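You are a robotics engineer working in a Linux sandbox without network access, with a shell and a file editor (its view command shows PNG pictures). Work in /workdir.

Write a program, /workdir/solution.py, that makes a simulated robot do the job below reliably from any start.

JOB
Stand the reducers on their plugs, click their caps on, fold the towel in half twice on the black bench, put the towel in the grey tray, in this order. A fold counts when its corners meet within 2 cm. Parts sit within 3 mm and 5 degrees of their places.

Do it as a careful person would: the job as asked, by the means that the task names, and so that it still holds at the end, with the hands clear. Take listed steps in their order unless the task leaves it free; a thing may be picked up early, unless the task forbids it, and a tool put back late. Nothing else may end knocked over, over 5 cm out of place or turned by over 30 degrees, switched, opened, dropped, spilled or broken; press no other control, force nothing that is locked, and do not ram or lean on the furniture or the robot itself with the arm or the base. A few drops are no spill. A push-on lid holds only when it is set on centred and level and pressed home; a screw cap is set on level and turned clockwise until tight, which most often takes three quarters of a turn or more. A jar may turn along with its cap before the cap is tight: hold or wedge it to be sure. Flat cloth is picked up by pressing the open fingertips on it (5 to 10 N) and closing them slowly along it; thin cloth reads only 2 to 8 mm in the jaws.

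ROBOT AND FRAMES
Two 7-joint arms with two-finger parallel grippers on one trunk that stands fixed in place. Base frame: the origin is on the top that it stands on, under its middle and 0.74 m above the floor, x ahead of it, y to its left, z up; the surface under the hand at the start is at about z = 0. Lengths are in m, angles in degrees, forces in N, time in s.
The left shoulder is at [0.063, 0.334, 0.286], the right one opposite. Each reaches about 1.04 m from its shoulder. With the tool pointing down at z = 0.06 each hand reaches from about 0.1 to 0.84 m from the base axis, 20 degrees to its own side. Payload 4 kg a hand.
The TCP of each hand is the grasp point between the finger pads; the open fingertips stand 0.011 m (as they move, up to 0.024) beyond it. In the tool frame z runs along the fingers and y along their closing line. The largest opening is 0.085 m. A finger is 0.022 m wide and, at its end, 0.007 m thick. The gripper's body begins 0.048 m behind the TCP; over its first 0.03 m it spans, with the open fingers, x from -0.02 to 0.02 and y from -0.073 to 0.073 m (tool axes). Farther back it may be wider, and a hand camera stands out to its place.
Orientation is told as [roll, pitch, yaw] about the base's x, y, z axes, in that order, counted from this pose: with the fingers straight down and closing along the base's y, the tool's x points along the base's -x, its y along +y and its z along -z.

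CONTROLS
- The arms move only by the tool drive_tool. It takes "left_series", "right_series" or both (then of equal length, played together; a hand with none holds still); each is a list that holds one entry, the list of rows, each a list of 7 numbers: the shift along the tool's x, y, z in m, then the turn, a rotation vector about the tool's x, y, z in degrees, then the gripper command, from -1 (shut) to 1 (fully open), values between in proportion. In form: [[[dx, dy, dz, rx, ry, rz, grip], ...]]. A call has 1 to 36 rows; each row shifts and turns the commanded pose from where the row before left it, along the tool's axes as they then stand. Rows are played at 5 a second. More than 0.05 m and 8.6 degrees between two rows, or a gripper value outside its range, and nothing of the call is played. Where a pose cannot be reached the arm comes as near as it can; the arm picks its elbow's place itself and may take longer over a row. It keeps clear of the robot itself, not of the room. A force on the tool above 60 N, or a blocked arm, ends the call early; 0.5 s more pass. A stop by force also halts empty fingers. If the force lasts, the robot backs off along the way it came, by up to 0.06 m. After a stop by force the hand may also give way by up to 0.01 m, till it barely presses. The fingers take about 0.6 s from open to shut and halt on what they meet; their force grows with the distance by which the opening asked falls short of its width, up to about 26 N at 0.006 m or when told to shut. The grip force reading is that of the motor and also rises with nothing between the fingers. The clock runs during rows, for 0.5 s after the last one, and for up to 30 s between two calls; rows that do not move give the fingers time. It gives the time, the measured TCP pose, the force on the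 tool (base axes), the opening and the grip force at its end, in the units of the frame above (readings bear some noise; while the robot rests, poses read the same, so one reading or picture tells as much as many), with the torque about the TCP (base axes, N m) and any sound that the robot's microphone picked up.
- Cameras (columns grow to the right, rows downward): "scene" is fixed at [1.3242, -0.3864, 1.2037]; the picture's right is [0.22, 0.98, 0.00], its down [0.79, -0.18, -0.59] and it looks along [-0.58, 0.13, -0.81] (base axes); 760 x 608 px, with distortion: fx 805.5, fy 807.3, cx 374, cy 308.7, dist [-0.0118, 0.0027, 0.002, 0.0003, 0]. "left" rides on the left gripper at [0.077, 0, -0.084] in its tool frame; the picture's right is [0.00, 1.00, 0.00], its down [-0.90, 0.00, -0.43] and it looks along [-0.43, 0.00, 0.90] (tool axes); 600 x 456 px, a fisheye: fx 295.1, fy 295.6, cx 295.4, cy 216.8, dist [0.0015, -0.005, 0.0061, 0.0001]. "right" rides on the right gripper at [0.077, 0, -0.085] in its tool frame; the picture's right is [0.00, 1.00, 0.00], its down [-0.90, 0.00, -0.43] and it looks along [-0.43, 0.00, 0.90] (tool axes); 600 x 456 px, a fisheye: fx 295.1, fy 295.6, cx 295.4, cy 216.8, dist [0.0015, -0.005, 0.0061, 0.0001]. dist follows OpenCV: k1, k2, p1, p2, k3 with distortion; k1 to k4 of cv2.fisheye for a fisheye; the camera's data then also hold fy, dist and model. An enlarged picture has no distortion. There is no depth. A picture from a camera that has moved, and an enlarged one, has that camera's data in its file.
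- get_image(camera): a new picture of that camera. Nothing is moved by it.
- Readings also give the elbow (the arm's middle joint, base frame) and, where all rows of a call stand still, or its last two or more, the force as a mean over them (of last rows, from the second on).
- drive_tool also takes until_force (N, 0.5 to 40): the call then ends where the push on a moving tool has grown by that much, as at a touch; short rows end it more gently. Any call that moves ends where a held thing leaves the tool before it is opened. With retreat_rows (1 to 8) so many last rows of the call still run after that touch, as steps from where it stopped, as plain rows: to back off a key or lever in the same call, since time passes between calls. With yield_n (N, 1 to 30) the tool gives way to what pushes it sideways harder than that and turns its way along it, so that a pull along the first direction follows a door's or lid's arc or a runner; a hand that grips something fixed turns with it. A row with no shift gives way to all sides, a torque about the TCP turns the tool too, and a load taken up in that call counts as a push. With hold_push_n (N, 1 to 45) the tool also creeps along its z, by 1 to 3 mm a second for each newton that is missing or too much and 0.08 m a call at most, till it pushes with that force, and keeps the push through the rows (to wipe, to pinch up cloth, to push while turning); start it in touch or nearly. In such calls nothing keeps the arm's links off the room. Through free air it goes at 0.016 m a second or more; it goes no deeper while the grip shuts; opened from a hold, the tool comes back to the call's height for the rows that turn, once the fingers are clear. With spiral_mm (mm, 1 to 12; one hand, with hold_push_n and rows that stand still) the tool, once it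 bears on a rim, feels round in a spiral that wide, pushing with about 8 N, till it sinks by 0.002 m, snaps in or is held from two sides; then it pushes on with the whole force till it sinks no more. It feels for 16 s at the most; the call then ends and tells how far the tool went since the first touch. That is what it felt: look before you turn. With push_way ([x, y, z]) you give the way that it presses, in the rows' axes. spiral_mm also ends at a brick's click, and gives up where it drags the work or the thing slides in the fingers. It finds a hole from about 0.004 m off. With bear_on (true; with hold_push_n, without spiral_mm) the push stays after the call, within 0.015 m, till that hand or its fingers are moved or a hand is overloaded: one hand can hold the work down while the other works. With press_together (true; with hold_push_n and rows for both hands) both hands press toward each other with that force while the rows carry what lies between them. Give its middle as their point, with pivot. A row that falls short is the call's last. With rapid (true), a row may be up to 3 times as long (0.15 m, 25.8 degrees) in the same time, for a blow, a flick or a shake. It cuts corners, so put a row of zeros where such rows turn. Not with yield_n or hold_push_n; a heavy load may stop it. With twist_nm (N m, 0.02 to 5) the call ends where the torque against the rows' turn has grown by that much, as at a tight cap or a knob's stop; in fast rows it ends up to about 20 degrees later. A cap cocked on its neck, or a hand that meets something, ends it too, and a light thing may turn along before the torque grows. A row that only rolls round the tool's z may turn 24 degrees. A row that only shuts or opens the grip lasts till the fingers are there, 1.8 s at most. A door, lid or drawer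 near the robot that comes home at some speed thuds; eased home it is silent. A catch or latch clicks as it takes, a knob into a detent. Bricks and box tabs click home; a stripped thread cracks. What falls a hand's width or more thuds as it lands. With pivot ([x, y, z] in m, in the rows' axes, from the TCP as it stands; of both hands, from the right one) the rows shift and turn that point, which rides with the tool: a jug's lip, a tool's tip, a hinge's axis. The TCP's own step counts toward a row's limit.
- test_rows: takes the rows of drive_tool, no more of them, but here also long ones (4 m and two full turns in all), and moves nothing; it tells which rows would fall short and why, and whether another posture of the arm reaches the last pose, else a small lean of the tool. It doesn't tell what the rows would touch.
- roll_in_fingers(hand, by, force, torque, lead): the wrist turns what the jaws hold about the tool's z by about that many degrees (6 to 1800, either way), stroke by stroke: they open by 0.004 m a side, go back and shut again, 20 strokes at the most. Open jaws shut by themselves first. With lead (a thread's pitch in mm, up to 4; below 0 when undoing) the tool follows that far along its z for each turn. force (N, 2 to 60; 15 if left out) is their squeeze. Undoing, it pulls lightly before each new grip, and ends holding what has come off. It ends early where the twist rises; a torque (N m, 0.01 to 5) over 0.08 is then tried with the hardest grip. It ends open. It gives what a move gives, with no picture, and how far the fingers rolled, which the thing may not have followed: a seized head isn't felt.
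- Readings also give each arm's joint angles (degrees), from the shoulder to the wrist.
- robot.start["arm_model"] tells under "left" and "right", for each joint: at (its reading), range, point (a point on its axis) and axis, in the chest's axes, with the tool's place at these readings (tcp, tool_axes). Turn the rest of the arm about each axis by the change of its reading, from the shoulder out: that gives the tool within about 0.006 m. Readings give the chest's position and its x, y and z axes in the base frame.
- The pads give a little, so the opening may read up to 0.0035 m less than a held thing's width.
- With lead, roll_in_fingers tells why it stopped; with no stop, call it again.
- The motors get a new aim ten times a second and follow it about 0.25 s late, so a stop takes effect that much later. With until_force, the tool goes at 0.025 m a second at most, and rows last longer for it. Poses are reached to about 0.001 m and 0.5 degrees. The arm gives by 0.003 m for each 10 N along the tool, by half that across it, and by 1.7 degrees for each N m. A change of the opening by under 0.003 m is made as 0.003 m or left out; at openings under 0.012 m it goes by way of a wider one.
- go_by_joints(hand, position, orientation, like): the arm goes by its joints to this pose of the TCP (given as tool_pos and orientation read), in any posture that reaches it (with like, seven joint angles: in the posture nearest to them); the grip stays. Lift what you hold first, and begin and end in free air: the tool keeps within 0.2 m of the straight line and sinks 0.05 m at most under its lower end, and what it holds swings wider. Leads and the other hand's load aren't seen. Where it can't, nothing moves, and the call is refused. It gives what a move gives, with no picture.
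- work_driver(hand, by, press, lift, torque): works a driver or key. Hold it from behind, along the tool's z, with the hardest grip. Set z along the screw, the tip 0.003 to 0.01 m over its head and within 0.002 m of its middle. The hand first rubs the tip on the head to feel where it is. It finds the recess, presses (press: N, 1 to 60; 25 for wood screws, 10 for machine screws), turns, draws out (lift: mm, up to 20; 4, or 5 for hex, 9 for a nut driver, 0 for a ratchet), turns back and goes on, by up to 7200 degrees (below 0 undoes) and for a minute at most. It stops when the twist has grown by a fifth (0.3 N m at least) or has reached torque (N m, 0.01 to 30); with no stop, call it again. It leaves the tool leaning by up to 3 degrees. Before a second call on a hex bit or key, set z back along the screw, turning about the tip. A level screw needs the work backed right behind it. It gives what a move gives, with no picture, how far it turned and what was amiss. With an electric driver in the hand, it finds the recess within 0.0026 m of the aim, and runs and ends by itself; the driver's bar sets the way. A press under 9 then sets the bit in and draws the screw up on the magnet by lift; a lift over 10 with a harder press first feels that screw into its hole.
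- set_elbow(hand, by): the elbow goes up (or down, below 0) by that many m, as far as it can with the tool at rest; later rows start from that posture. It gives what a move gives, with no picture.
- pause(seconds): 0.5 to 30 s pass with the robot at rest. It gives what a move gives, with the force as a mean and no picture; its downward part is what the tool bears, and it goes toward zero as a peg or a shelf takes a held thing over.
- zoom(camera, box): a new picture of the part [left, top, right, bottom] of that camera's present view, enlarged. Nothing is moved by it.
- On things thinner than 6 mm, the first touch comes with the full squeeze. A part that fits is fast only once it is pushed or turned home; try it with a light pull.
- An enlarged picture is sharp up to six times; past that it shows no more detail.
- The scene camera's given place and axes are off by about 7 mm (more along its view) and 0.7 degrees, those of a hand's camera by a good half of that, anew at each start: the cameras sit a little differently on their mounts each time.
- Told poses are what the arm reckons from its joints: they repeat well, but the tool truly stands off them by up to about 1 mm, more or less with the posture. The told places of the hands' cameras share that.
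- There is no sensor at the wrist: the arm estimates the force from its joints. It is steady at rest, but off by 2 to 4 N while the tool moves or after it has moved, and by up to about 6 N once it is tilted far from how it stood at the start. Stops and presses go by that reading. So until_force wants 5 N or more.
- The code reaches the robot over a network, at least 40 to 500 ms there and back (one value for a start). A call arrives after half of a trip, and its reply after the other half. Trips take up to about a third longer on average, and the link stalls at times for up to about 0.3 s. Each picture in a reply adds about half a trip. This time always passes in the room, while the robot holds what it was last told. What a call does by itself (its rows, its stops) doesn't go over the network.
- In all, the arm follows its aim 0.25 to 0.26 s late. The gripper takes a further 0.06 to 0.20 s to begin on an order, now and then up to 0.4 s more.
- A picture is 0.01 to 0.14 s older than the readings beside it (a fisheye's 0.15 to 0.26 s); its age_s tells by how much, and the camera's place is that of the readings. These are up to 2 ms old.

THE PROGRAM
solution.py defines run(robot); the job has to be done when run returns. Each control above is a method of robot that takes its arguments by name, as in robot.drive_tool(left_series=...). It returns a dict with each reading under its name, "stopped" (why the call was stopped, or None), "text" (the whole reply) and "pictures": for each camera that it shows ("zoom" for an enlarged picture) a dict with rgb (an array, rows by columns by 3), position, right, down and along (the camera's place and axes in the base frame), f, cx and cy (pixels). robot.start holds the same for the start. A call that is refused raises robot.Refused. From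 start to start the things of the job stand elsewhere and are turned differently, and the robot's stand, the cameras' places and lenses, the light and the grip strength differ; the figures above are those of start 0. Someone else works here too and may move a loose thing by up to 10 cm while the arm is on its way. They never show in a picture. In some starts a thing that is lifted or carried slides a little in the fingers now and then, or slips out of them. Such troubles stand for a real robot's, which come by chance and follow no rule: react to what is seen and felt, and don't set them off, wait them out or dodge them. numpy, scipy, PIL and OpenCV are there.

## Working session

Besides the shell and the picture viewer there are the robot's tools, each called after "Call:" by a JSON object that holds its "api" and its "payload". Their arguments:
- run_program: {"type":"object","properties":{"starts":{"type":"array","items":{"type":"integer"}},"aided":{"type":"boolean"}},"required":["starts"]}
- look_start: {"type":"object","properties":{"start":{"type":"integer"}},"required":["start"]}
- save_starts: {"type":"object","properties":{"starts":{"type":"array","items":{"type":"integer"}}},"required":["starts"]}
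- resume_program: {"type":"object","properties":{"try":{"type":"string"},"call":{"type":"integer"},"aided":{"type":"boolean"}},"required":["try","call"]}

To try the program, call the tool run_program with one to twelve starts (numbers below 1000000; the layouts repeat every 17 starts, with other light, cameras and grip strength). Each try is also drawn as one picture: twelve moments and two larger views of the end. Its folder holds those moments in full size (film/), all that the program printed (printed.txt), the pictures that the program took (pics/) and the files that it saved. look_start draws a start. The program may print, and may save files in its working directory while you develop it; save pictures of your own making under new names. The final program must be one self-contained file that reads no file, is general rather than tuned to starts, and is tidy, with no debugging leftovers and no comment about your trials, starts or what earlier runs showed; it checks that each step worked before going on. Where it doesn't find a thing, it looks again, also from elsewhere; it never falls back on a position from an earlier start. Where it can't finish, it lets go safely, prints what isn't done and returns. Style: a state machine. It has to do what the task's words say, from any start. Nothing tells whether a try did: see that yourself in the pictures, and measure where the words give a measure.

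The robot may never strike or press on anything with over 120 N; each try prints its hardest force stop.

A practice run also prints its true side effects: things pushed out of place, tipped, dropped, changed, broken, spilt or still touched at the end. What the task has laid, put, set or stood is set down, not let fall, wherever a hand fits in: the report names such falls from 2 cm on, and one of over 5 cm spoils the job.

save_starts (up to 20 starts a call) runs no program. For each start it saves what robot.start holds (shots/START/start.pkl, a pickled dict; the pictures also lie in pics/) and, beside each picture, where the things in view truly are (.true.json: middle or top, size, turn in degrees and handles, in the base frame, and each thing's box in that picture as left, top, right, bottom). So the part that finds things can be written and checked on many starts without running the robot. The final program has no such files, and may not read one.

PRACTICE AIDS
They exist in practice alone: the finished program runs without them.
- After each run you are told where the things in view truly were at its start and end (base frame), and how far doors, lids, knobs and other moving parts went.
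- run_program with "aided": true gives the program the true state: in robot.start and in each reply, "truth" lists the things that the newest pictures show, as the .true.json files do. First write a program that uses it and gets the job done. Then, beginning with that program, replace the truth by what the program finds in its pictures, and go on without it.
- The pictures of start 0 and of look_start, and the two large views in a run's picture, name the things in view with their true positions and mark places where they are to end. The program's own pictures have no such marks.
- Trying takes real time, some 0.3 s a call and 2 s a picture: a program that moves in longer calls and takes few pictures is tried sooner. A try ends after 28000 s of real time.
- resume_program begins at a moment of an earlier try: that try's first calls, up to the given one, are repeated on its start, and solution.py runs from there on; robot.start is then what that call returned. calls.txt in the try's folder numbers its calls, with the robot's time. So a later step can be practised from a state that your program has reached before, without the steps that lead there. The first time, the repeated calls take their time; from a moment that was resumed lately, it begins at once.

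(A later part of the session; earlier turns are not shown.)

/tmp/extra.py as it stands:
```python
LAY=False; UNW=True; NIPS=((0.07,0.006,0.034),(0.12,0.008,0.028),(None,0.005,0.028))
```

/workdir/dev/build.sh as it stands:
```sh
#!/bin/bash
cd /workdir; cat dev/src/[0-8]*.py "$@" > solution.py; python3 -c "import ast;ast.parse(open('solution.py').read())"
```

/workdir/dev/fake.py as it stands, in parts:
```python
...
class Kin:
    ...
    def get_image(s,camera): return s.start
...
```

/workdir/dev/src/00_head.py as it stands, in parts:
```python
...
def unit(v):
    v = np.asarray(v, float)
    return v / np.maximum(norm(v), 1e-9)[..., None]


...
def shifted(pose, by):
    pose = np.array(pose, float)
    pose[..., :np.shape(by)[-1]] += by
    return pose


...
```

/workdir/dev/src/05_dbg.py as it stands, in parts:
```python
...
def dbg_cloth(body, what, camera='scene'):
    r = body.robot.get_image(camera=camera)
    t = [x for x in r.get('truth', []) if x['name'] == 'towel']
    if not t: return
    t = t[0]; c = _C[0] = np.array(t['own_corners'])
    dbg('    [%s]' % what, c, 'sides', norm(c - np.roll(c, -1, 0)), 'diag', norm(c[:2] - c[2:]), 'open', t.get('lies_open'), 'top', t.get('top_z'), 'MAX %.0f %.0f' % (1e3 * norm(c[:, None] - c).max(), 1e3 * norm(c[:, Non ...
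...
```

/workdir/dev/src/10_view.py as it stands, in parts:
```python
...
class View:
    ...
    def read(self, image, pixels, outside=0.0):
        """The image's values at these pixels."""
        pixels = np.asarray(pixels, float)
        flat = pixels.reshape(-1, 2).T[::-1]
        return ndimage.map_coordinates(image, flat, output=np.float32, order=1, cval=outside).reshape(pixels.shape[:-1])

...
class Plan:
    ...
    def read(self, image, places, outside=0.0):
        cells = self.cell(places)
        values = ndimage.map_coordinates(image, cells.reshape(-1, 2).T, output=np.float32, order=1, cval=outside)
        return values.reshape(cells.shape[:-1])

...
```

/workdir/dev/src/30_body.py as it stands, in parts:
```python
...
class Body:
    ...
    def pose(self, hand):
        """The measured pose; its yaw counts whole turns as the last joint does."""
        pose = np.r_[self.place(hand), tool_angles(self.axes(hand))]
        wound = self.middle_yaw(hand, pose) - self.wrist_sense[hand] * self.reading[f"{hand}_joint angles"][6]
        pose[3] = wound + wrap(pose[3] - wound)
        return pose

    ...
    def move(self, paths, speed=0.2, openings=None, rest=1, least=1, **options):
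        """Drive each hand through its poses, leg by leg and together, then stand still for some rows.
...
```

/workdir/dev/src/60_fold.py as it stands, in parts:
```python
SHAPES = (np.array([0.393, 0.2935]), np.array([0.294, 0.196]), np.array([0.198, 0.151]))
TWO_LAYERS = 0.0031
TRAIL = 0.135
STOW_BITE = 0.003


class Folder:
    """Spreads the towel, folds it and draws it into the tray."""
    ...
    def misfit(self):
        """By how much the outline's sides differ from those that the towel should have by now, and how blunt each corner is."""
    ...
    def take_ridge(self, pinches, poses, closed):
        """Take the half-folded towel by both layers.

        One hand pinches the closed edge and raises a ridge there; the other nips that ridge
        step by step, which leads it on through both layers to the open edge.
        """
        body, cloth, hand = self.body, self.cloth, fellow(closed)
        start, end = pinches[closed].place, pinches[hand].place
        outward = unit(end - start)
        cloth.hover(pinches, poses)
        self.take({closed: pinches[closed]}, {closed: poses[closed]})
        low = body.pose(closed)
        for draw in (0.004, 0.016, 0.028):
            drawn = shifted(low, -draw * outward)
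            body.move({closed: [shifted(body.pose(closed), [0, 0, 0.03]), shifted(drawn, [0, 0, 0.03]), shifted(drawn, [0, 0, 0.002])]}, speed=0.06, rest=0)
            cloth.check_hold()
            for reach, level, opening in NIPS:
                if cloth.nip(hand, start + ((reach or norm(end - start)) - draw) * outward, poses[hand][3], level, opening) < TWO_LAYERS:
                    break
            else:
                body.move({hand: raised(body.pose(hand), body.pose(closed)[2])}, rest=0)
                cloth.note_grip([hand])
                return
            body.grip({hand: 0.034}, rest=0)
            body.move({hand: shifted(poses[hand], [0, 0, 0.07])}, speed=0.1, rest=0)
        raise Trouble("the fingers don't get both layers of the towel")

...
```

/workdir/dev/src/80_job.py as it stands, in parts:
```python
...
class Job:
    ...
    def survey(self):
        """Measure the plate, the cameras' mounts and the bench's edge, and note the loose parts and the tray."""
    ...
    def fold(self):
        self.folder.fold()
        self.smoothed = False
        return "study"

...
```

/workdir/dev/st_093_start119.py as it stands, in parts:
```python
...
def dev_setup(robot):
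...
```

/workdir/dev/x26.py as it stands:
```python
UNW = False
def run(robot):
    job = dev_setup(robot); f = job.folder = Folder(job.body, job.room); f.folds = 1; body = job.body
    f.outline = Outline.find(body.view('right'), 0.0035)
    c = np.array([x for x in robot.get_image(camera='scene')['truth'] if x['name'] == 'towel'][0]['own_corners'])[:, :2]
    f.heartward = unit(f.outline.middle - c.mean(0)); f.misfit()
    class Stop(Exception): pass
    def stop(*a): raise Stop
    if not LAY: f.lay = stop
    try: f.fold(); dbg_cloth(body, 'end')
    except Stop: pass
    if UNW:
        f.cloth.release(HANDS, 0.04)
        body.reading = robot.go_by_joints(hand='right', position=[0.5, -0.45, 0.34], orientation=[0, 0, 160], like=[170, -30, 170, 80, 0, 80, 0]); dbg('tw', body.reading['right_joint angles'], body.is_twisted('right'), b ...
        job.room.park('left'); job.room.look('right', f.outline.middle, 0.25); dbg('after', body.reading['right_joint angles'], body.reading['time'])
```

```bash
cd /workdir; cat dev/st_093_start119.py | cut -c1-260; cat dev/src/80_job.py
```

```text
ARM_MODEL = {'left': {'at': [34.45, 40.82, -0.62, 46.01, 0.42, 93.15, 145.08], 'range': [[-175.0, 175.0], [-126.0, 126.0], [-175.0, 175.0], [2.0, 145.0], [-175.0, 175.0], [-117.0, 117.0], [-175.0, 175.0]], 'point': [[0.06, 0.33, -0.1283], [0.063, 0.3344, 0.0],
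S = {'brink': [0.6198411490658216, 0.018610416184216882, 495.026978751847], 'plate': [0.6191265021423915, -0.40615359504555265, 315.026978751847], 'leaflet': [0.32400000000000045, -0.5279999999999996, 127.33333333333333], 'tray': [0.1545, 0.12100000000000005, 
def dev_setup(robot):
    robot.start.setdefault("arm_model", ARM_MODEL)
    robot.start.setdefault("chest position", [-0.0001, -0.0, 0.2858])
    job = Job(robot); body, room = job.body, job.room
    for h in HANDS:
        w = body.width(h)
        body.opening[h] = OPEN if w > 0.08 else 0.0 if w < 0.015 else w
    for k in ('brink', 'plate', 'leaflet', 'tray'): setattr(room, k, np.array(S[k]))
    body.mounts = {k: np.array(v) for k, v in S['mounts'].items()}
    job.fitter.seats = [CLICKED] * 6; job.fitter.update_room()
    return job


# ---------------------------------------------------------------- the state machine

MOST_TROUBLES = {"survey": 5, "fitting": 14, "towel": 20}
MOST_LAYS = 30
MOST_TIME = 2400.0
TOLERANCES = (0.007, 0.009, 0.0078)
MISHAPS = (Trouble, ValueError, IndexError, TypeError, cv2.error)


class Job:
    """Each state is a method that returns the name of the next one."""

    def __init__(self, robot):
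        self.robot = robot
        self.body = Body(robot)
        self.room = Room(self.body)
        self.fitter = Fitter(self.body, self.room)
        self.folder = None
        self.first_views = {camera: self.body.view(camera, robot.start["pictures"][camera]) for camera in ("scene", "left")}
        self.stage = "survey"
        self.troubles = dict.fromkeys(MOST_TROUBLES, 0)
        self.seat = self.kind = self.fit_pose = self.holder = None
        self.lays = self.edge_lays = 0
        self.smoothed = False

    def run(self, state="locate"):
        while state != "done":
            dbg('== %s %.0f (%.0f)' % (state, self.body.reading['time'], dbg_clock()))
            if state in ("choose", "study") and self.body.reading["time"] > MOST_TIME and not (self.folder and self.folder.folds):
                state = "give_up"
            try:
                state = getattr(self, state)()
            except (*MISHAPS, self.robot.Refused) as trouble:
                dbg_trouble(self, state, trouble)
                state = self.after_trouble(state, trouble)

    def after_trouble(self, state, trouble):
        """The state in which to go on when this one has not worked."""
        print(f"{state}: {trouble}")
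        self.troubles[self.stage] += 1
        if self.troubles[self.stage] > MOST_TROUBLES[self.stage]:
            return "done" if state == "give_up" else "give_up"
        if self.stage == "fitting":
            return "choose" if state in ("fetch", "inspect") else "regain"
        return "look_again" if self.stage == "survey" else "put_down"

    # ------------------------------------------------------------ finding things

    def locate(self):
        """Find the plate and the leaflet roughly, so that the arms can move."""
        scene = self.first_views["scene"]
        self.room.plate, self.room.leaflet = find_plate(scene), find_leaflet(scene)[0]
        if self.room.plate is None or self.room.leaflet is None:
            raise Trouble("the plate or the leaflet isn't seen")
        return "survey"

    def look_again(self):
        """Take the arms out of the scene camera's view; failing that, look for the plate with a hand."""
        body, room = self.body, self.room
        for hand in HANDS:
            room.park(hand)
        self.first_views["scene"] = body.view("scene")
        if self.troubles["survey"] % 2:
            return "locate"
        for turn in (-10.0, -45.0, 25.0):
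            view = room.look("right", body.shoulder["right"][:2] + 0.5 * heading(turn), 0.36)
            room.plate, room.leaflet = find_plate(view), find_leaflet(view)[0]
            if room.plate is not None and room.leaflet is not None:
                return "survey"
        return "locate"

    def survey(self):
        """Measure the plate, the cameras' mounts and the bench's edge, and note the loose parts and the tray."""
        body, room, fitter, again = self.body, self.room, self.fitter, self.troubles["survey"]
        for hand in HANDS:
            body.elbow_up(hand)
        room.park("left")
        views = fitter.calibrate()
        leaflet, match = find_leaflet(views[0])
        if match > 3:
            room.leaflet = leaflet
        view = room.look("right", on_bench(room.plate, [-0.32 + 0.04 * again, 0.22]), 0.26, 15 * again)
        brink, match = find_brink(view, room.plate)
        dbg('brink', brink, match)
        if match < 0.5:
            raise Trouble("the bench's edge isn't seen")
        room.brink = brink
        fitter.note(view, view.place, 0.3)
        fitter.note(views[0], room.plate, 0.45)
        patch = on_bench(room.plate, [-0.32, 0.1])
        view = room.look("right", patch, 0.28)
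        fitter.note_heap(view)
        fitter.note(view, patch, 0.45)
        for camera, view in self.first_views.items():
            mount = calibrate_on_parts(view, find_parts(view, Plan(*BENCH_PART, 0.0015)), fitter.loose)
            dbg(camera, mount * 1e3 if mount is not None else None)
            if mount is not None:
                body.mounts[camera] = mount
        scene = self.first_views["scene"].mount(body.mounts["scene"])
        fitter.note(scene, room.plate, 0.6)
        room.tray = find_tray(scene)[0]
        dbg(len(fitter.loose), [(p.kind.name, p.place) for p in fitter.loose])
        self.stage = "fitting"
        return "choose"

    # ------------------------------------------------------------ reducers and caps

    def choose(self):
        """All reducers come first; then each cap is set on and clicked."""
        seats = self.fitter.seats
        if self.fitter.fallen:
            return "stand_up"
        self.seat = next((seat for state in (BARE, COVERED, STOOD) for seat in range(len(SEATS)) if seats[seat] == state), None)
        if self.seat is None:
            return "inspect"
        self.kind = (CAPS if seats[self.seat] else REDUCERS)[SEATS[self.seat][0]]
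        return "click" if seats[self.seat] == COVERED else "fetch" if self.fitter.count(self.kind) else "search"

    def search(self):
        self.fitter.search(self.kind)
        return "choose"

    def fetch(self):
        self.fit_pose = self.fitter.pick(self.kind, self.seat)
        return "fit"

    def fit(self):
        self.fitter.fit(self.seat, self.fit_pose)
        return "choose"

    def click(self):
        self.fitter.click(self.seat)
        return "choose"

    def stand_up(self):
        self.fitter.stand_up()
        return "regain"

    def regain(self):
        """Free the hand, and see what has become of the part that it last worked on."""
        fitter, room = self.fitter, self.room
        if fitter.holding():
            fitter.put_aside()
        fitter.held = None
        place = self.body.place("right")[:2]
        view = room.look("right", place, 0.2)
        fitter.note(view, place)
        fitter.read_seats(room.look("right", room.plate[:2], 0.16))
        for kind in REDUCERS.values():
            if fitter.missing(kind):
                fitter.spot_fallen(view, kind, place)
        return "choose"

    def inspect(self):
        self.fitter.read_seats(self.room.look("right", self.room.plate[:2], 0.16))
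        if min(self.fitter.seats) < CLICKED:
            raise Trouble("a part is no longer on its seat")
        self.fitter.heap, self.fitter.loose = [], []
        self.fitter.update_room()
        self.measure_tray()
        dbg('STATE', repr(dict(brink=self.room.brink.tolist(), plate=self.room.plate.tolist(), leaflet=self.room.leaflet.tolist(), tray=self.room.tray.tolist(), mounts={k: v.round(5).tolist() for k, v in self.body.mounts.items()})))
        self.folder = Folder(self.body, self.room)
        self.stage = "towel"
        return "study"

    # ------------------------------------------------------------ the towel

    def measure_tray(self):
        room = self.room
        room.park("left")
        for height, turn in ((0.24, 0.0), (0.3, 45.0), (0.38, -45.0)):
            tray, match = find_tray(room.look("right", room.tray[:2], height, turn))
            dbg('tray', tray, match)
            if match > 0.4:
                room.tray = tray
                return
            room.tray = find_tray(self.body.view("scene"))[0]
        raise Trouble("the tray isn't seen")

    def study(self):
        """See how the towel lies; that tells what has to be done with it next."""
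        folder = self.folder
        folder.survey()
        misfit, blunt = folder.misfit()
        if folder.folds == 2:
            dbg_corner(folder, 'two')
        if folder.folds:
            if folder.folds == 2 and folder.in_tray():
                return "finish" if self.smoothed else "smooth"
            hurried = self.body.reading["time"] > MOST_TIME - 300
            if misfit > TOLERANCES[folder.folds] * (2.0 if hurried else 1.0 if self.smoothed else 1.3):
                return "unfold"
            return "smooth" if not self.smoothed else "fold" if folder.folds == 1 else "stow"
        patience = 0.001 * max(self.edge_lays - 1, 0)
        if misfit < TOLERANCES[0] + patience and self.smoothed and blunt.max() < 0.011 + patience:
            return "fold"
        if misfit < 2 * TOLERANCES[0] + patience and blunt.max() < 0.04 and not self.smoothed:
            return "smooth"
        self.lays += 1
        if self.lays > MOST_LAYS:
            return "give_up"
        return "lay_by_edge" if self.edge_lays < 2 or folder.outline.area > 0.6 * SHAPES[0].prod() else "take_heap"

    def lay_by_edge(self):
        turn = self.edge_lays % 4
        plan = self.folder.take_edge(flip=turn == 2, shun=(1.0, 1.0, 0.0, 5.0)[turn])
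        return self.spread(*plan) if plan else "take_heap"

    def take_heap(self):
        self.holder = self.folder.take_any_tip()
        return "lay_by_diagonal"

    def unfold(self):
        """The corners of a fold don't meet, so the towel has to be spread anew."""
        self.lays += 1
        self.folder.folds = 0
        self.holder = self.folder.take_top_corner()
        return "lay_by_diagonal"

    def lay_by_diagonal(self):
        folder = self.folder
        self.edge_lays, self.smoothed = 0, False
        folder.draw_out(self.holder, 0.09)
        folder.take_far_end(self.holder)
        folder.lay_by_diagonal()
        folder.cloth.release([self.holder])
        self.holder = fellow(self.holder)
        return "lay_by_neighbour"

    def lay_by_neighbour(self):
        folder = self.folder
        folder.look_while_holding(self.holder)
        if folder.outline.area > 0.8 * SHAPES[0].prod():
            return "put_down"
        plan = folder.take_neighbour(self.holder)
        self.lays += not plan
        return self.spread(*plan) if plan else "lay_by_diagonal" if self.lays <= MOST_LAYS else "put_down"

    def spread(self, drape, sense):
        self.smoothed = False
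        self.folder.lay(drape, sense)
        self.folder.cloth.release(HANDS)
        self.edge_lays += 1
        return "study"

    def smooth(self):
        self.folder.smooth()
        self.smoothed = True
        return "study"

    def fold(self):
        self.folder.fold()
        self.smoothed = False
        return "study"

    def stow(self):
        self.measure_tray()
        self.folder.stow()
        self.smoothed = False
        return "study"

    def put_down(self):
        self.folder.put_down()
        return "study"

    # ------------------------------------------------------------ ending

    def finish(self):
        for hand in HANDS:
            self.room.park(hand)
        print("Done: reducers stood, caps clicked on, towel folded twice and in the tray.")
        return "done"

    def give_up(self):
        """Set down what is held, take the hands away and tell what isn't done."""
        fitter, folder = self.fitter, self.folder
        steps = [folder.put_down] if folder else [fitter.put_aside] if fitter.holding() else []
        for step in steps + [partial(self.room.park, hand) for hand in HANDS]:
            try:
                step()
            except (*MISHAPS, self.robot.Refused) as trouble:
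                print(f"give_up: {trouble}")
        left = {"reducers to stand": fitter.seats.count(BARE), "caps to click on": len(SEATS) - fitter.seats.count(CLICKED),
                "folds to make": 2 - (folder.folds if folder else 0), "towel to put in the tray": 1}
        print("Not done: " + ", ".join(f"{count} {what}" for what, count in left.items() if count) + ".")
        return "done"


def run(robot):
    Job(robot).run()
```

```bash
cd /workdir; sed -i 's|    job = Job(robot); body, room = job.body, job.room|    for c in ("scene", "left"): robot.start["pictures"].setdefault(c, next(iter(robot.start["pictures"].values())))\n    job = Job(robot); body, room = job.body, job.room|' dev/st_093_start119.py; ./dev/build.sh dev/st_093_start119.py dev/x26.py /tmp/extra.py; grep -n "^ *4[6-7][0-9]" runs/093_start119/calls.txt | cut -c1-160 | head -20; sed -n 1,60p dev/src/30_body.py
```

```text
460:460 696.5 s get_image
461:461 699.0 s drive_tool
462:462 700.4 s drive_tool
463:463 702.1 s drive_tool
464:464 703.3 s drive_tool
465:465 707.1 s drive_tool
466:466 708.4 s drive_tool
467:467 710.2 s drive_tool
468:468 711.4 s drive_tool
469:469 711.4 s get_image
470:470 714.3 s drive_tool
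471:471 714.4 s get_image
472:472 714.7 s get_image
473:473 720.8 s drive_tool
474:474 724.0 s drive_tool
475:475 725.8 s drive_tool
476:476 725.8 s get_image
477:477 727.2 s drive_tool
478:478 728.4 s drive_tool
479:479 729.7 s drive_tool
# ---------------------------------------------------------------- the robot

class Body:
    """The robot's arms, grippers and cameras."""

    def __init__(self, robot):
        self.robot = robot
        self.reading = robot.start
        self.sounds = ""
        self.opening = {hand: OPEN for hand in HANDS}
        self.mounts = {camera: np.zeros(6) for camera in ("scene",) + HANDS}
        self.shoulder, self.shoulder_sense, self.wrist_sense = {}, {}, {}
        for hand in HANDS:
            model = robot.start["arm_model"][hand]
            points = np.array(model["point"])
            self.shoulder[hand] = points[1] + robot.start["chest position"]
            self.shoulder_sense[hand] = np.sign(model["axis"][0][2])
            self.wrist_sense[hand] = np.sign(np.dot(model["axis"][6], np.array(model["tool_axes"])[2]))
            self.upper_arm, self.forearm = norm(points[3] - points[1]), norm(points[5] - points[3])
            self.hand_length = norm(points[5] - model["tcp"])
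        self.tilts = self._least_tilts()

    def _least_tilts(self):
        """For each distance from the shoulder and height, in cm, the least outward tilt at which the fingertips get there."""
        tilts = np.arange(-56.0, 57.0, 2.0)
        spots = grid(np.arange(0.0, 1.05, 0.01), np.arange(0.0, 0.6, 0.01), tilts)
        poses = np.zeros(spots.shape[:-1] + (6,))
        poses[..., [0, 2, 4]], poses[..., 3] = spots, 180.0
        poses[..., :3] += at_height(self.shoulder["left"], 0.0) - tool_axes(poses[0, 0])[..., 2] * tip_reach(0.0)
        return tilts[np.argmin(np.abs(tilts) + 3000 * np.maximum(0.016 - self.arm("left", poses)[2], 0), -1)]

    def tilt(self, hand, tips):
        """The least outward tilt at which the hand's fingertips get to these points."""
        cells = 100 * np.stack([norm(tips[..., :2] - self.shoulder[hand][:2]), tips[..., 2]])
        return ndimage.map_coordinates(self.tilts, cells.reshape(2, -1), order=1, mode="nearest").reshape(tips.shape[:-1])

    def holding_poses(self, hand, tips, yaws):
        """Poses that put the shut fingertips at these points, as upright as the arm allows."""
        tips = np.asarray(tips, float)
        off_middle = heading(yaws - self.middle_yaw(hand, tips))
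        tilt = self.tilt(hand, tips)[..., None] * off_middle * [1, -1]
        poses = np.concatenate([tips, np.broadcast_to(yaws, tips.shape[:-1])[..., None], tilt], -1)
        return advanced(poses, -tip_reach(0.0))

    def tips(self, hand):
        """Where the shut fingertips are."""
        return self.place(hand) + self.axes(hand)[:, 2] * tip_reach(0.0)

    def place(self, hand):
        return np.array(self.reading[f"{hand}_tool_pos"], float)

    def axes(self, hand):
        return Rotation.from_euler("xyz", self.reading[f"{hand}_orientation"], degrees=True).as_matrix() @ TOOL_DOWN

    def width(self, hand):
        return self.reading[f"{hand}_width"]

    def force(self, hand):
        return np.array(self.reading[f"{hand}_force"], float)
```

Call:
{"api": "resume_program", "payload": {"try": "093_start119", "call": 469, "aided": true}}

```text
start 119: the program crashed; ended at 738 s after 9 calls; force stops 0; side effects: none; picture: runs/095_start119/film.png
truly, at the start (base frame, m): large reducer middle [0.805, -0.401, 0.023], turned -83.0 degrees; large reducer middle [0.718, -0.228, 0.023], turned -55.0 degrees; large reducer middle [0.387, -0.254, 0.023], turned -158.0 degrees; small reducer middle [0.684, -0.306, 0.02], turned 96.0 degrees; small reducer middle [0.812, -0.285, 0.02], turned -21.0 degrees; small reducer middle [0.52, 0.029, 0.02], turned -91.0 degrees; red dust cap middle [0.512, -0.146, 0.006], turned -63.0 degrees; red dust cap middle [0.616, -0.102, 0.006], turned 61.0 degrees; red dust cap middle [0.555, -0.222, 0.006], turned 106.0 degrees; yellow dust cap middle [0.495, -0.305, 0.006], turned 42.0 degrees; yellow dust cap middle [0.421, 0.016, 0.006], turned 32.0 degrees; yellow dust cap middle [0.446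, 0.079, 0.006], turned 170.0 degrees; towel middle [0.345, -0.087, 0.021], its own corners [[0.435, -0.16, 0.01], [0.35, -0.189, 0.001], [0.306, -0.098, 0.023], [0.37, 0.016, 0.001]], 27% lying open; black bench top [0.341, -0.225, 0.0], turned 135.0 degrees; towel tray top [0.153, 0.121, 0.004], turned 139.0 degrees; fittings leaflet middle [0.32, -0.529, 0.133], turned 127.0 degrees
truly, at the end (base frame, m): large reducer middle [0.646, -0.486, 0.035], turned -92.0 degrees; large reducer middle [0.594, -0.433, 0.035], turned -94.0 degrees; large reducer middle [0.541, -0.379, 0.035], turned -103.0 degrees; small reducer middle [0.592, -0.329, 0.032], turned 94.0 degrees; small reducer middle [0.698, -0.435, 0.032], turned -19.0 degrees; small reducer middle [0.644, -0.382, 0.032], turned -82.0 degrees; red dust cap middle [0.594, -0.433, 0.054], turned -65.0 degrees; red dust cap middle [0.646, -0.486, 0.054], turned 60.0 degrees; red dust cap middle [0.541, -0.379, 0.054], turned 119.0 degrees; yellow dust cap middle [0.592, -0.329, 0.049], turned 91.0 degrees; yellow dust cap middle [0.644, -0.382, 0.049], turned 4.0 degrees; yellow dust cap middle [0.698, -0.435, 0.05], turned 149.0 degrees; towel middle [0.458, -0.083, 0.002], its own corners [[0.635, -0.062, 0.001], [0.366, 0.062, 0.001], [0.361, 0.061, 0.007], [0.621, -0.06, 0.016]], 52% lying open; black bench top [0.341, -0.225, 0.0], turned 135.0 degrees; grey tray middle [0.153, 0.121, 0.013], turned 139.0 degrees
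Traceback (most recent call last):
  File "solution.py", line 2746, in run
    try: f.fold(); dbg_cloth(body, 'end')
         ~~~~~~^^
  File "solution.py", line 2374, in fold
    self.take_ridge(shared, poses, closed)
    ~~~~~~~~~~~~~~~^^^^^^^^^^^^^^^^^^^^^^^
  File "solution.py", line 2341, in take_ridge
    self.take({closed: pinches[closed]}, {closed: poses[closed]})
    ~~~~~~~~~^^^^^^^^^^^^^^^^^^^^^^^^^^^^^^^^^^^^^^^^^^^^^^^^^^^^
  File "solution.py", line 2137, in take
    self.check_unmoved(hand, pinches[hand])
    ~~~~~~~~~~~~~~~~~~^^^^^^^^^^^^^^^^^^^^^
  File "solution.py", line 2128, in check_unmoved
    raise Trouble("the towel is no longer where it was")
<run_path>.Trouble: the towel is no longer where it was
```

```bash
cd /workdir; cat runs/095_start119/dbg.txt | cut -c1-220; cat runs/095_start119/calls.txt | tail -12; grep -n "== " runs/093_start119/dbg.txt | sed -n 30,75p | tr '\n' ' '
```

```text
  shape 1 sides [-101.9 -2.5 -99.6 -21.0] skew 18.9 stray 13.9 blunt [12.2 11.1 1.7 -1.1] [[0.471 -0.195] [0.547 -0.019] [0.371 0.062] [0.312 -0.123]]
  fold [193.1] [0.348 -0.033 0.022 335.5 0.000 0.000] [0.491 -0.099 0.022 155.5 0.000 0.000]
  untwist left [96.4 53.6 95.7 90.1 -53.6 94.5 -158.5] [0.490 0.115 0.340 152.8 0.000 0.000]
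  untwisted [27.4 23.3 1.4 70.9 -0.500 85.8 1.1] None
  unmoved? left 24.5 28.3 62
467 710.2 s drive_tool
468 711.4 s drive_tool
469 711.4 s get_image
470 711.8 s get_image
471 712.1 s get_image
472 715.0 s drive_tool
473 720.2 s drive_tool
474 721.7 s drive_tool
475 730.5 s go_by_joints
476 736.5 s drive_tool
477 738.2 s drive_tool
478 738.3 s get_image
133:== choose 265 (322) 134:== fetch 265 (322) 137:== fit 277 (334) 142:== choose 288 (351) 143:== click 288 (351) 145:== choose 293 (358) 146:== fetch 293 (358) 149:== fit 304 (369) 154:== choose 316 (385) 155:== click 316 (385) 157:== choose 322 (391) 158:== fetch 322 (391) 161:== fit 333 (403) 166:== choose 346 (419) 167:== click 346 (419) 169:== choose 351 (425) 170:== fetch 351 (425) 173:== fit 365 (437) 178:== choose 375 (450) 179:== click 375 (450) 181:== choose 381 (455) 182:== fetch 381 (455) 185:== fit 395 (468) 190:== choose 407 (481) 191:== click 407 (481) 193:== choose 412 (487) 194:== fetch 412 (487) 197:== fit 422 (495) 200:== regain 425 (498) 208:== choose 429 (503) 209:== fetch 429 (503) 212:== fit 442 (514) 217:== choose 453 (528) 218:== click 453 (528) 220:== choose 459 (534) 221:== inspect 459 (534) 230:== study 465 (541) 234:== lay_by_edge 469 (546) 235:== take_heap 469 (546) 242:== lay_by_diagonal 482 (566) 259:== lay_by_neighbour 521 (671) 276:== study 552 (754) 281:== lay_by_edge 559 (762) 297:== study 600 (842) 302:== smooth 605 (848) 308:== study 640 (893) 
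```

```bash
cd /workdir; cat > dev/x26.py <<'E'
UNW = False
def run(robot):
    job = dev_setup(robot); f = job.folder = Folder(job.body, job.room); f.folds = 1; body = job.body
    c = np.array([x for x in robot.get_image(camera='scene')['truth'] if x['name'] == 'towel'][0]['own_corners'])[:, :2]
    f.expected = np.r_[c, c + 0.2 * unit(np.array([0.458, -0.083]) - c.mean(0))]
    f.survey()
    f.heartward = unit(f.outline.middle - c.mean(0)); f.misfit()
    class Stop(Exception): pass
    def stop(*a): raise Stop
    if not LAY: f.lay = stop
    try: f.fold(); dbg_cloth(body, 'end')
    except Stop: pass
E
echo "LAY=False; NIPS=((0.07,0.006,0.034),(0.12,0.008,0.028),(None,0.005,0.028))" > /tmp/extra.py; ./dev/build.sh dev/st_093_start119.py dev/x26.py /tmp/extra.py; sed -n 308,350p runs/093_start119/dbg.txt | cut -c1-230; cat dev/t_f3.py
```

```text
== study 640 (893)
    [survey] [[0.412 -0.368 0.001] [0.223 -0.150 0.010] [0.504 0.109 0.007] [0.696 -0.099 0.015]] sides [0.289 0.382 0.283 0.391] diag [0.486 0.476] open 0.990 top 0.015 MAX 486 486
  outline 6 area 1.001 hidden 0 [[[0.412 -0.365] 0.081] [[0.220 -0.149] 0.526] [[0.701 -0.097] 0.963] [[0.504 0.111] 1.0]]
  shape 0 sides [3.3 2.3 -3.2 -3.0] skew 7.6 stray 3.9 blunt [3.7 6.8 5.2 -0.361] [[0.410 -0.368] [0.705 -0.104] [0.508 0.116] [0.221 -0.148]]
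== fold 645 (899)
  fold [7.2 9.4] [0.372 -0.024 0.024 131.3 0.000 0.000] [0.550 -0.228 0.024 131.3 0.000 0.000]
  unmoved? left 1.3 12.5 81
  unmoved? right 0.657 11.8 76
  pressed l [0.372 -0.024 0.023 131.0 0.200 0.100] [-0.700 0.700 6.9] r [0.551 -0.228 0.023 131.5 0.300 0.000] [0.000 4.0 5.8]
  pinched [left right] [2.9 2.4]
    [pinch] [[0.426 -0.358 0.001] [0.235 -0.138 0.010] [0.496 0.100 0.007] [0.685 -0.115 0.015]] sides [0.291 0.353 0.286 0.355] diag [0.463 0.451] open 0.920 top 0.030 MAX 463 463
    [pinch] [[0.426 -0.358 0.001] [0.235 -0.138 0.010] [0.496 0.100 0.007] [0.685 -0.115 0.015]] sides [0.291 0.353 0.286 0.355] diag [0.463 0.451] open 0.920 top 0.030 MAX 463 463
  lay 6.3 [0.418 -0.162 245.0] 0.273 True
  via [0.461 -0.126 0.170 131.3 0.273]
  carried [0.599 0.096 0.209 135.1 0.273] miss [0.124 -0.107 0.211 0.047 -0.477] [2.9 2.4]
    [hang] [[0.701 -0.015 0.025] [0.493 0.178 0.029] [0.508 0.208 0.030] [0.710 0.006 0.031]] sides [0.284 0.034 0.286 0.024] diag [0.295 0.277] open 0.080 top 0.224 MAX 295 295
  carried [0.420 -0.162 0.007 155.0 0.273] miss [1.4 -0.189 -0.700 -0.022 -0.375] [2.9 2.4]
    [laid] [[0.635 -0.062 0.001] [0.366 0.063 0.001] [0.362 0.062 0.007] [0.622 -0.061 0.016]] sides [0.297 0.007 0.288 0.020] diag [0.300 0.285] open 0.500 top 0.023 MAX 300 300
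== study 689 (997)
  parked left [36.1 21.7 61.7 83.5 -19.1 85.9 20.3]
    [survey] [[0.634 -0.062 0.001] [0.366 0.062 0.001] [0.361 0.061 0.007] [0.622 -0.061 0.016]] sides [0.295 0.008 0.288 0.019] diag [0.299 0.284] open 0.520 top 0.016 MAX 299 299
  outline 7 area 0.508 hidden 0 [[[0.632 -0.062] 0.144] [[0.284 -0.114] 0.262] [[0.549 -0.239] 0.400] [[0.360 0.061] 0.519]]
  shape 1 sides [6.1 -0.226 1.3 -0.452] skew 1.4 stray 3.9 blunt [2.9 5.3 2.8 -2.6] [[0.634 -0.059] [0.361 0.067] [0.280 -0.111] [0.548 -0.235]]
== smooth 696 (1005)
  stroke 2 right 0.622 [0.621 -0.064 0.034 289.6 0.000 0.000]
  stroke 3 right 0.113 [0.366 0.055 0.034 200.3 0.000 0.000]
    [smoothed] [[0.635 -0.062 0.001] [0.366 0.062 0.001] [0.361 0.061 0.007] [0.621 -0.060 0.016]] sides [0.296 0.008 0.287 0.021] diag [0.300 0.283] open 0.520 top 0.016 MAX 300 300
== study 711 (1026)
    [survey] [[0.635 -0.062 0.001] [0.366 0.062 0.001] [0.361 0.061 0.007] [0.621 -0.060 0.016]] sides [0.296 0.008 0.287 0.021] diag [0.300 0.283] open 0.520 top 0.016 MAX 300 300
  outline 8 area 0.508 hidden 0 [[[0.632 -0.061] 0.108] [[0.284 -0.115] 0.420] [[0.550 -0.238] 0.420] [[0.360 0.061] 0.559]]
  shape 1 sides [1.0 -0.318 7.0 -0.543] skew 0.645 stray 3.7 blunt [2.5 -2.7 2.7 5.5] [[0.281 -0.112] [0.549 -0.235] [0.634 -0.059] [0.361 0.067]]
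== fold 714 (1031)
  fold [14.9] [0.489 -0.014 0.022 245.1 0.000 0.000] [0.418 -0.167 0.022 65.1 0.000 0.000]
  unmoved? right 2.5 9.2 95
  pressed r [0.418 -0.167 0.022 65.3 -0.100 -0.100] [0.400 1.2 5.7]
  pinched [right] [3.6]
    [pinch] [[0.627 -0.076 0.001] [0.361 0.050 0.001] [0.357 0.048 0.007] [0.613 -0.073 0.017]] sides [0.294 0.007 0.283 0.021] diag [0.297 0.281] open 0.480 top 0.030 MAX 297 297
  nipped [0.452 -0.097 0.031 245.0 -32.1 0.000] 5.6 None
    [nip] [[0.604 -0.088 0.001] [0.369 0.032 0.001] [0.367 0.020 0.009] [0.590 -0.084 0.017]] sides [0.264 0.015 0.246 0.022] diag [0.261 0.250] open 0.400 top 0.035 MAX 264 264
  nipped [0.468 -0.059 0.030 244.8 -10.0 0.000] 3.2 None
    [nip] [[0.604 -0.076 0.001] [0.368 0.037 0.001] [0.390 0.033 0.006] [0.581 -0.068 0.018]] sides [0.262 0.023 0.216 0.030] diag [0.240 0.238] open 0.410 top 0.038 MAX 262 262
  nipped [0.487 -0.018 0.028 245.3 0.100 -0.000] 3.6 None
    [nip] [[0.605 -0.072 0.001] [0.373 0.040 0.001] [0.396 0.037 0.006] [0.582 -0.061 0.017]] sides [0.258 0.024 0.211 0.030] diag [0.236 0.233] open 0.410 top 0.040 MAX 258 258
import re,glob,sys,numpy as np
num=lambda s:[float(x) for x in re.findall(r'-?\d+\.\d+',s)]
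for R in sorted(sum([glob.glob('/workdir/runs/%s_*'%a) for a in sys.argv[1:]],[])):
    try: T=open(R+'/dbg.txt').read()
    except: continue
    for blk in (T.split('== fold')[1:] or [T]):
        L=blk.split('== study')[0].split('\n')
        if not any('nipped' in l for l in L) or not any('[pinch]' in l for l in L): continue
        pr=[num(l) for l in L if l.startswith('  pressed')]; ni=[num(l) for l in L if l.startswith('  nipped')]
        a=np.array(pr[0][:2]); e=np.array(ni[-1][:2]); u=(e-a)/np.linalg.norm(e-a); w=np.array([-u[1],u[0]])
        C=lambda l:np.array(num(l.split('sides')[0])).reshape(4,3)
        f=lambda v:','.join('%.0f'%x for x in np.ravel(v)*1e3)
        out=R[-12:-9]+R[-3:]+' press z%.0f F%.0f '%(pr[0][2]*1e3,pr[0][-1])
        for l in L:
            if l.startswith('  pinched'): out+=' W%.1f'%num(l)[-1]
            if l.startswith('  nipped'): n=num(l); out+=' | z%.0f w%.1f'%(n[2]*1e3,n[6])
            if '[nip]' in l or '[pinch]' in l: out+=' ('+f(np.abs((C(l)[:,:2]-a)@w))+') top%.0f'%(float(l.split('top')[1].split()[0])*1e3)
        print(out)
```

Call:
{"api": "resume_program", "payload": {"try": "093_start119", "call": 469, "aided": true}}

```text
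start 119: the program ran to its end; ended at 763 s after 29 calls; force stops 0; side effects: glass cloth is still touched; picture: runs/096_start119/film.png
truly, at the start (base frame, m): large reducer middle [0.805, -0.401, 0.023], turned -83.0 degrees; large reducer middle [0.718, -0.228, 0.023], turned -55.0 degrees; large reducer middle [0.387, -0.254, 0.023], turned -158.0 degrees; small reducer middle [0.684, -0.306, 0.02], turned 96.0 degrees; small reducer middle [0.812, -0.285, 0.02], turned -21.0 degrees; small reducer middle [0.52, 0.029, 0.02], turned -91.0 degrees; red dust cap middle [0.512, -0.146, 0.006], turned -63.0 degrees; red dust cap middle [0.616, -0.102, 0.006], turned 61.0 degrees; red dust cap middle [0.555, -0.222, 0.006], turned 106.0 degrees; yellow dust cap middle [0.495, -0.305, 0.006], turned 42.0 degrees; yellow dust cap middle [0.421, 0.016, 0.006], turned 32.0 degrees; yellow dust cap middle [0.446, 0.079, 0.006], turned 170.0 degrees; towel middle [0.345, -0.087, 0.021], its own corners [[0.435, -0.16, 0.01], [0.35, -0.189, 0.001], [0.306, -0.098, 0.023], [0.37, 0.016, 0.001]], 27% lying open; black bench top [0.341, -0.225, 0.0], turned 135.0 degrees; towel tray top [0.153, 0.121, 0.004], turned 139.0 degrees; fittings leaflet middle [0.32, -0.529, 0.133], turned 127.0 degrees
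truly, at the end (base frame, m): large reducer middle [0.646, -0.486, 0.035], turned -92.0 degrees; large reducer middle [0.594, -0.433, 0.035], turned -94.0 degrees; large reducer middle [0.541, -0.379, 0.035], turned -103.0 degrees; small reducer middle [0.592, -0.329, 0.032], turned 94.0 degrees; small reducer middle [0.698, -0.435, 0.032], turned -19.0 degrees; small reducer middle [0.644, -0.382, 0.032], turned -82.0 degrees; red dust cap middle [0.594, -0.433, 0.054], turned -65.0 degrees; red dust cap middle [0.646, -0.486, 0.054], turned 60.0 degrees; red dust cap middle [0.541, -0.379, 0.054], turned 119.0 degrees; yellow dust cap middle [0.592, -0.329, 0.049], turned 91.0 degrees; yellow dust cap middle [0.644, -0.382, 0.049], turned 4.0 degrees; yellow dust cap middle [0.698, -0.435, 0.05], turned 149.0 degrees; towel middle [0.452, -0.093, 0.007], its own corners [[0.604, -0.064, 0.001], [0.373, 0.038, 0.001], [0.394, 0.037, 0.007], [0.584, -0.054, 0.017]], 41% lying open; black bench top [0.341, -0.225, 0.0], turned 135.0 degrees; towel tray top [0.153, 0.121, 0.004], turned 139.0 degrees; grey tray middle [0.153, 0.121, 0.013], turned 139.0 degrees
```

```bash
cd /workdir; python3 dev/t_f3.py 096; python3 dev/t_f3.py 093 | cut -c1-330; ls runs/096_start119/pics | head -30; cat dev/src/05_dbg.py | sed -n 18,51p
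```

```text
096119 press z22 F6  W3.6 (151,143,146,137) top30 | z33 w4.3 (137,122,122,123) top34 | z34 w5.3 (126,126,114,112) top36 | z29 w3.6 (125,129,109,104) top40
093114 press z22 F7  W2.9 (148,143,148,141) top32 | z31 w5.8 (143,132,138,140) top34 | z30 w6.5 (136,120,127,134) top35 | z30 w3.6 (126,105,124,125) top34
093117 press z22 F5  W2.5 (150,143,148,137) top31 | z31 w8.1 (133,139,140,122) top36 | z31 w7.6 (129,133,131,117) top37 | z28 w13.2 (127,127,126,109) top37
093117 press z22 F6  W3.6 (146,144,145,136) top31 | z30 w4.8 (135,137,137,118) top32 | z29 w3.9 (131,130,128,120) top32 | z28 w8.1 (131,128,127,122) top33
093118 press z22 F6  W4.8 (146,145,143,146) top30 | z30 w8.1 (143,136,136,143) top32 | z29 w4.0 (132,133,131,132) top32 | z28 w5.6 (130,128,128,129) top32
093119 press z22 F6  W3.6 (151,143,146,137) top30 | z31 w5.6 (136,128,125,121) top35 | z30 w3.2 (131,131,109,106) top38 | z28 w3.6 (130,128,106,104) top40
093119 press z22 F7  W3.2 (145,144,147,147) top30 | z30 w3.6 (139,136,138,140) top32 | z29 w6.0 (134,132,132,136) top32 | z28 w6.5 (130,130,130,132) top32
093119 press z22 F6  W3.6 (145,146,143,141) top31 | z31 w6.7 (131,131,123,128) top32 | z29 w2.9 (121,130,105,109) top36 | z31 w3.2 (112,112,89,95) top50 | z29 w3.2 (107,107,85,90) top55 | z28 w4.0 (107,106,82,88) top55
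093124 press z20 F7  W3.8 (145,147,143,148) top30 | z31 w3.5 (139,131,127,136) top32 | z30 w3.5 (126,130,116,120) top32 | z29 w2.9 (141,136,109,129) top32 | z30 w3.2 (142,138,112,129) top35 | z29 w3.2 (131,130,102,115) top37 | z28 w3.5 (127,124,86,111) top41
093124 press z20 F6  W2.9 (143,146,144,146) top31 | z31 w6.1 (140,137,134,137) top33 | z30 w3.8 (123,115,105,119) top34 | z29 w3.5 (128,126,109,126) top32
093125 press z23 F6  W3.6 (146,144,147,138) top30 | z33 w5.6 (132,120,120,123) top34 | z30 w3.2 (112,108,106,105) top39 | z28 w4.8 (111,108,106,104) top40
521_scene.json
521_scene.png
522_scene.json
522_scene.png
524_right.json
524_right.png
525_scene.json
525_scene.png
529_right.json
529_right.png
537_right.json
537_right.png
541_scene.json
541_scene.png
545_scene.json
545_scene.png
549_scene.json
549_scene.png
    if not t: return
    t = t[0]; c = _C[0] = np.array(t['own_corners'])
    dbg('    [%s]' % what, c, 'sides', norm(c - np.roll(c, -1, 0)), 'diag', norm(c[:2] - c[2:]), 'open', t.get('lies_open'), 'top', t.get('top_z'), 'MAX %.0f %.0f' % (1e3 * norm(c[:, None] - c).max(), 1e3 * norm(c[:, None, :2] - c[:, :2]).max()))
_N = [0]
def dbg_outline(outline):
    _N[0] += 1
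    view = outline.view; plan = Plan.around(outline.middle, 0.28, 0.001)
    im = np.ascontiguousarray(np.uint8(np.dstack(plan.lay(view, 0.003, *np.moveaxis(view.rgb, -1, 0)))))
    px = lambda p: np.int32(np.round(plan.cell(p)[..., ::-1]))
    for p, h in zip(px(outline.points[::2]), outline.hidden[::2]): im[np.clip(p[1], 0, 559), np.clip(p[0], 0, 559)] = (255, 0, 0) if h else (255, 255, 0)
    tips = outline.tips()
    for t in tips: cv2.line(im, tuple(px(t.place)), tuple(px(t.place + 0.027 * t.inward)), (255, 0, 255))
    im = np.ascontiguousarray(im[::-1, ::-1])
    for t in tips: cv2.putText(im, '%.1f' % t.flaw, tuple(559 - px(t.place - 0.018 * t.inward) + [-12, 5]), 0, 0.55, (255, 255, 255), 1)
    for k, c in enumerate(_C[0] if _C[0] is not None else []): cv2.circle(im, tuple(559 - px(c)), 3, (255, 0, 0), -1)
    cv2.imwrite('outline_%02d.png' % _N[0], im[..., ::-1])
    dbg('  outline', _N[0], 'area %.3f' % (outline.area / 0.115), 'hidden', int(outline.hidden.sum()), [(t.place, t.flaw) for t in tips[:6]])
_C = [None]

def dbg_why(body):
    r = body.reading
    return [r[h + '_joint angles'] for h in HANDS], ' | '.join(l for l in r['text'].split('\n') if not l.startswith(('left_', 'right_', 'time', 'chest')))[:400]
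def dbg_corner(folder, what):
    body, room = folder.body, folder.room
    q = folder.outline.quadrangle()[0]; k = ((q - q.mean(0)) @ folder.heartward).argmin(); c = q[k]
    room.look_over('right', c + 0.04 * ring(4))
    v = body.view('right'); p = v.project(at_height(c + 0.02 * unit(q.mean(0) - c), 0.008)); r = 0.06 / v.pixel_size(at_height(c, 0.0))
    z = body.robot.zoom(camera='right', box=[int(p[0] - r), int(p[1] - 0.76 * r), int(p[0] + r), int(p[1] + 0.76 * r)])
    _Z[0] += 1; cv2.imwrite('corner_%02d.png' % _Z[0], z['pictures']['zoom']['rgb'][..., ::-1])
    dbg_cloth(body, 'corner %d %s' % (_Z[0], what))
_Z = [0]
def dbg_trouble(job, state, trouble):
    import traceback
    dbg('TROUBLE', state, repr(trouble), job.body.reading['stopped'], job.body.sounds.strip()[-40:], '' if isinstance(trouble, Trouble) else traceback.format_exc()[-700:])
```

```bash
cd /workdir; python3 - <<'E'
p='dev/src/60_fold.py'; s=open(p).read()
s=s.replace("""        for draw in (0.004, 0.016, 0.028):
            drawn = shifted(low, -draw * outward)
            body.move({closed: [shifted(body.pose(closed), [0, 0, 0.03]), shifted(drawn, [0, 0, 0.03]), shifted(drawn, [0, 0, 0.002])]}, speed=0.06, rest=0)""",
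"""        for draw in RIDGE_DRAWS:
            drawn = shifted(low, -draw * outward)
            body.move({closed: [shifted(body.pose(closed), [0, 0, RIDGE_LIFT]), shifted(drawn, [0, 0, RIDGE_LIFT]), shifted(drawn, [0, 0, RIDGE_HOLD])]}, speed=0.06, rest=0)""")
s=s.replace("TWO_LAYERS = 0.0031\n","TWO_LAYERS = 0.0031\nRIDGE_DRAWS = (0.004, 0.016, 0.028)\nRIDGE_LIFT = 0.03\nRIDGE_HOLD = 0.002\n")
open(p,'w').write(s)
E
echo "LAY=False; TWO_LAYERS=0.002; NIPS=((0.068,0.005,0.03),(0.1,0.005,0.021),(0.135,0.005,0.021),(None,0.005,0.021))" > /tmp/extra.py; ./dev/build.sh dev/st_093_start119.py dev/x26.py /tmp/extra.py
```

```text
(no output)
```

Call:
{"api": "resume_program", "payload": {"try": "093_start119", "call": 469, "aided": true}}

```text
start 119: the program ran to its end; ended at 766 s after 33 calls; force stops 0; side effects: glass cloth is still touched; picture: runs/097_start119/film.png
truly, at the start (base frame, m): large reducer middle [0.805, -0.401, 0.023], turned -83.0 degrees; large reducer middle [0.718, -0.228, 0.023], turned -55.0 degrees; large reducer middle [0.387, -0.254, 0.023], turned -158.0 degrees; small reducer middle [0.684, -0.306, 0.02], turned 96.0 degrees; small reducer middle [0.812, -0.285, 0.02], turned -21.0 degrees; small reducer middle [0.52, 0.029, 0.02], turned -91.0 degrees; red dust cap middle [0.512, -0.146, 0.006], turned -63.0 degrees; red dust cap middle [0.616, -0.102, 0.006], turned 61.0 degrees; red dust cap middle [0.555, -0.222, 0.006], turned 106.0 degrees; yellow dust cap middle [0.495, -0.305, 0.006], turned 42.0 degrees; yellow dust cap middle [0.421, 0.016, 0.006], turned 32.0 degrees; yellow dust cap middle [0.446, 0.079, 0.006], turned 170.0 degrees; towel middle [0.345, -0.087, 0.021], its own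 corners [[0.435, -0.16, 0.01], [0.35, -0.189, 0.001], [0.306, -0.098, 0.023], [0.37, 0.016, 0.001]], 27% lying open; black bench top [0.341, -0.225, 0.0], turned 135.0 degrees; towel tray top [0.153, 0.121, 0.004], turned 139.0 degrees; fittings leaflet middle [0.32, -0.529, 0.133], turned 127.0 degrees
truly, at the end (base frame, m): large reducer middle [0.646, -0.486, 0.035], turned -92.0 degrees; large reducer middle [0.594, -0.433, 0.035], turned -94.0 degrees; large reducer middle [0.541, -0.379, 0.035], turned -103.0 degrees; small reducer middle [0.592, -0.329, 0.032], turned 94.0 degrees; small reducer middle [0.698, -0.435, 0.032], turned -19.0 degrees; small reducer middle [0.644, -0.382, 0.032], turned -82.0 degrees; red dust cap middle [0.594, -0.433, 0.054], turned -65.0 degrees; red dust cap middle [0.646, -0.486, 0.054], turned 60.0 degrees; red dust cap middle [0.541, -0.379, 0.054], turned 119.0 degrees; yellow dust cap middle [0.592, -0.329, 0.049], turned 91.0 degrees; yellow dust cap middle [0.644, -0.382, 0.049], turned 4.0 degrees; yellow dust cap middle [0.698, -0.435, 0.05], turned 149.0 degrees; towel middle [0.451, -0.093, 0.007], its own corners [[0.603, -0.068, 0.001], [0.376, 0.039, 0.001], [0.393, 0.036, 0.007], [0.584, -0.055, 0.017]], 41% lying open; black bench top [0.341, -0.225, 0.0], turned 135.0 degrees; towel tray top [0.153, 0.121, 0.004], turned 139.0 degrees; grey tray middle [0.153, 0.121, 0.013], turned 139.0 degrees
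```

```bash
cd /workdir; python3 dev/t_f3.py 097; ls runs/097_start119/film
```

```text
097119 press z22 F6  W3.6 (151,142,146,138) top30 | z33 w5.6 (136,124,123,123) top34 | z31 w4.3 (121,118,115,111) top34 | z30 w3.6 (130,118,108,107) top34 | z29 w3.6 (128,125,109,106) top37
00_711s.png
01_711s.png
02_711s.png
03_712s.png
04_715s.png
05_747s.png
06_747s.png
07_751s.png
08_761s.png
09_765s.png
10_765s.png
11_766s.png
```

```bash
cd /workdir; ls runs/097_start119/pics; python3 - <<'E'
from PIL import Image
import glob
fs=sorted(glob.glob('runs/097_start119/pics/*scene.png'))[-5:]
print(fs)
ims=[Image.open(f).crop((330,130,560,330)).resize((690,600),Image.LANCZOS) for f in fs]
im=Image.open('runs/097_start119/film/11_766s.png'); print(im.size); ims.append(im.resize((690,552)))
W=Image.new('RGB',(690*3,1200))
for k,i in enumerate(ims): W.paste(i,(690*(k%3),600*(k//3)))
W.resize((1656,960)).save('view/t.png')
E
```

```text
521_scene.json
521_scene.png
522_scene.json
522_scene.png
524_right.json
524_right.png
525_scene.json
525_scene.png
529_right.json
529_right.png
537_right.json
537_right.png
541_scene.json
541_scene.png
545_scene.json
545_scene.png
549_scene.json
549_scene.png
553_scene.json
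553_scene.png
['runs/097_start119/pics/525_scene.png', 'runs/097_start119/pics/541_scene.png', 'runs/097_start119/pics/545_scene.png', 'runs/097_start119/pics/549_scene.png', 'runs/097_start119/pics/553_scene.png']
(640, 400)
```

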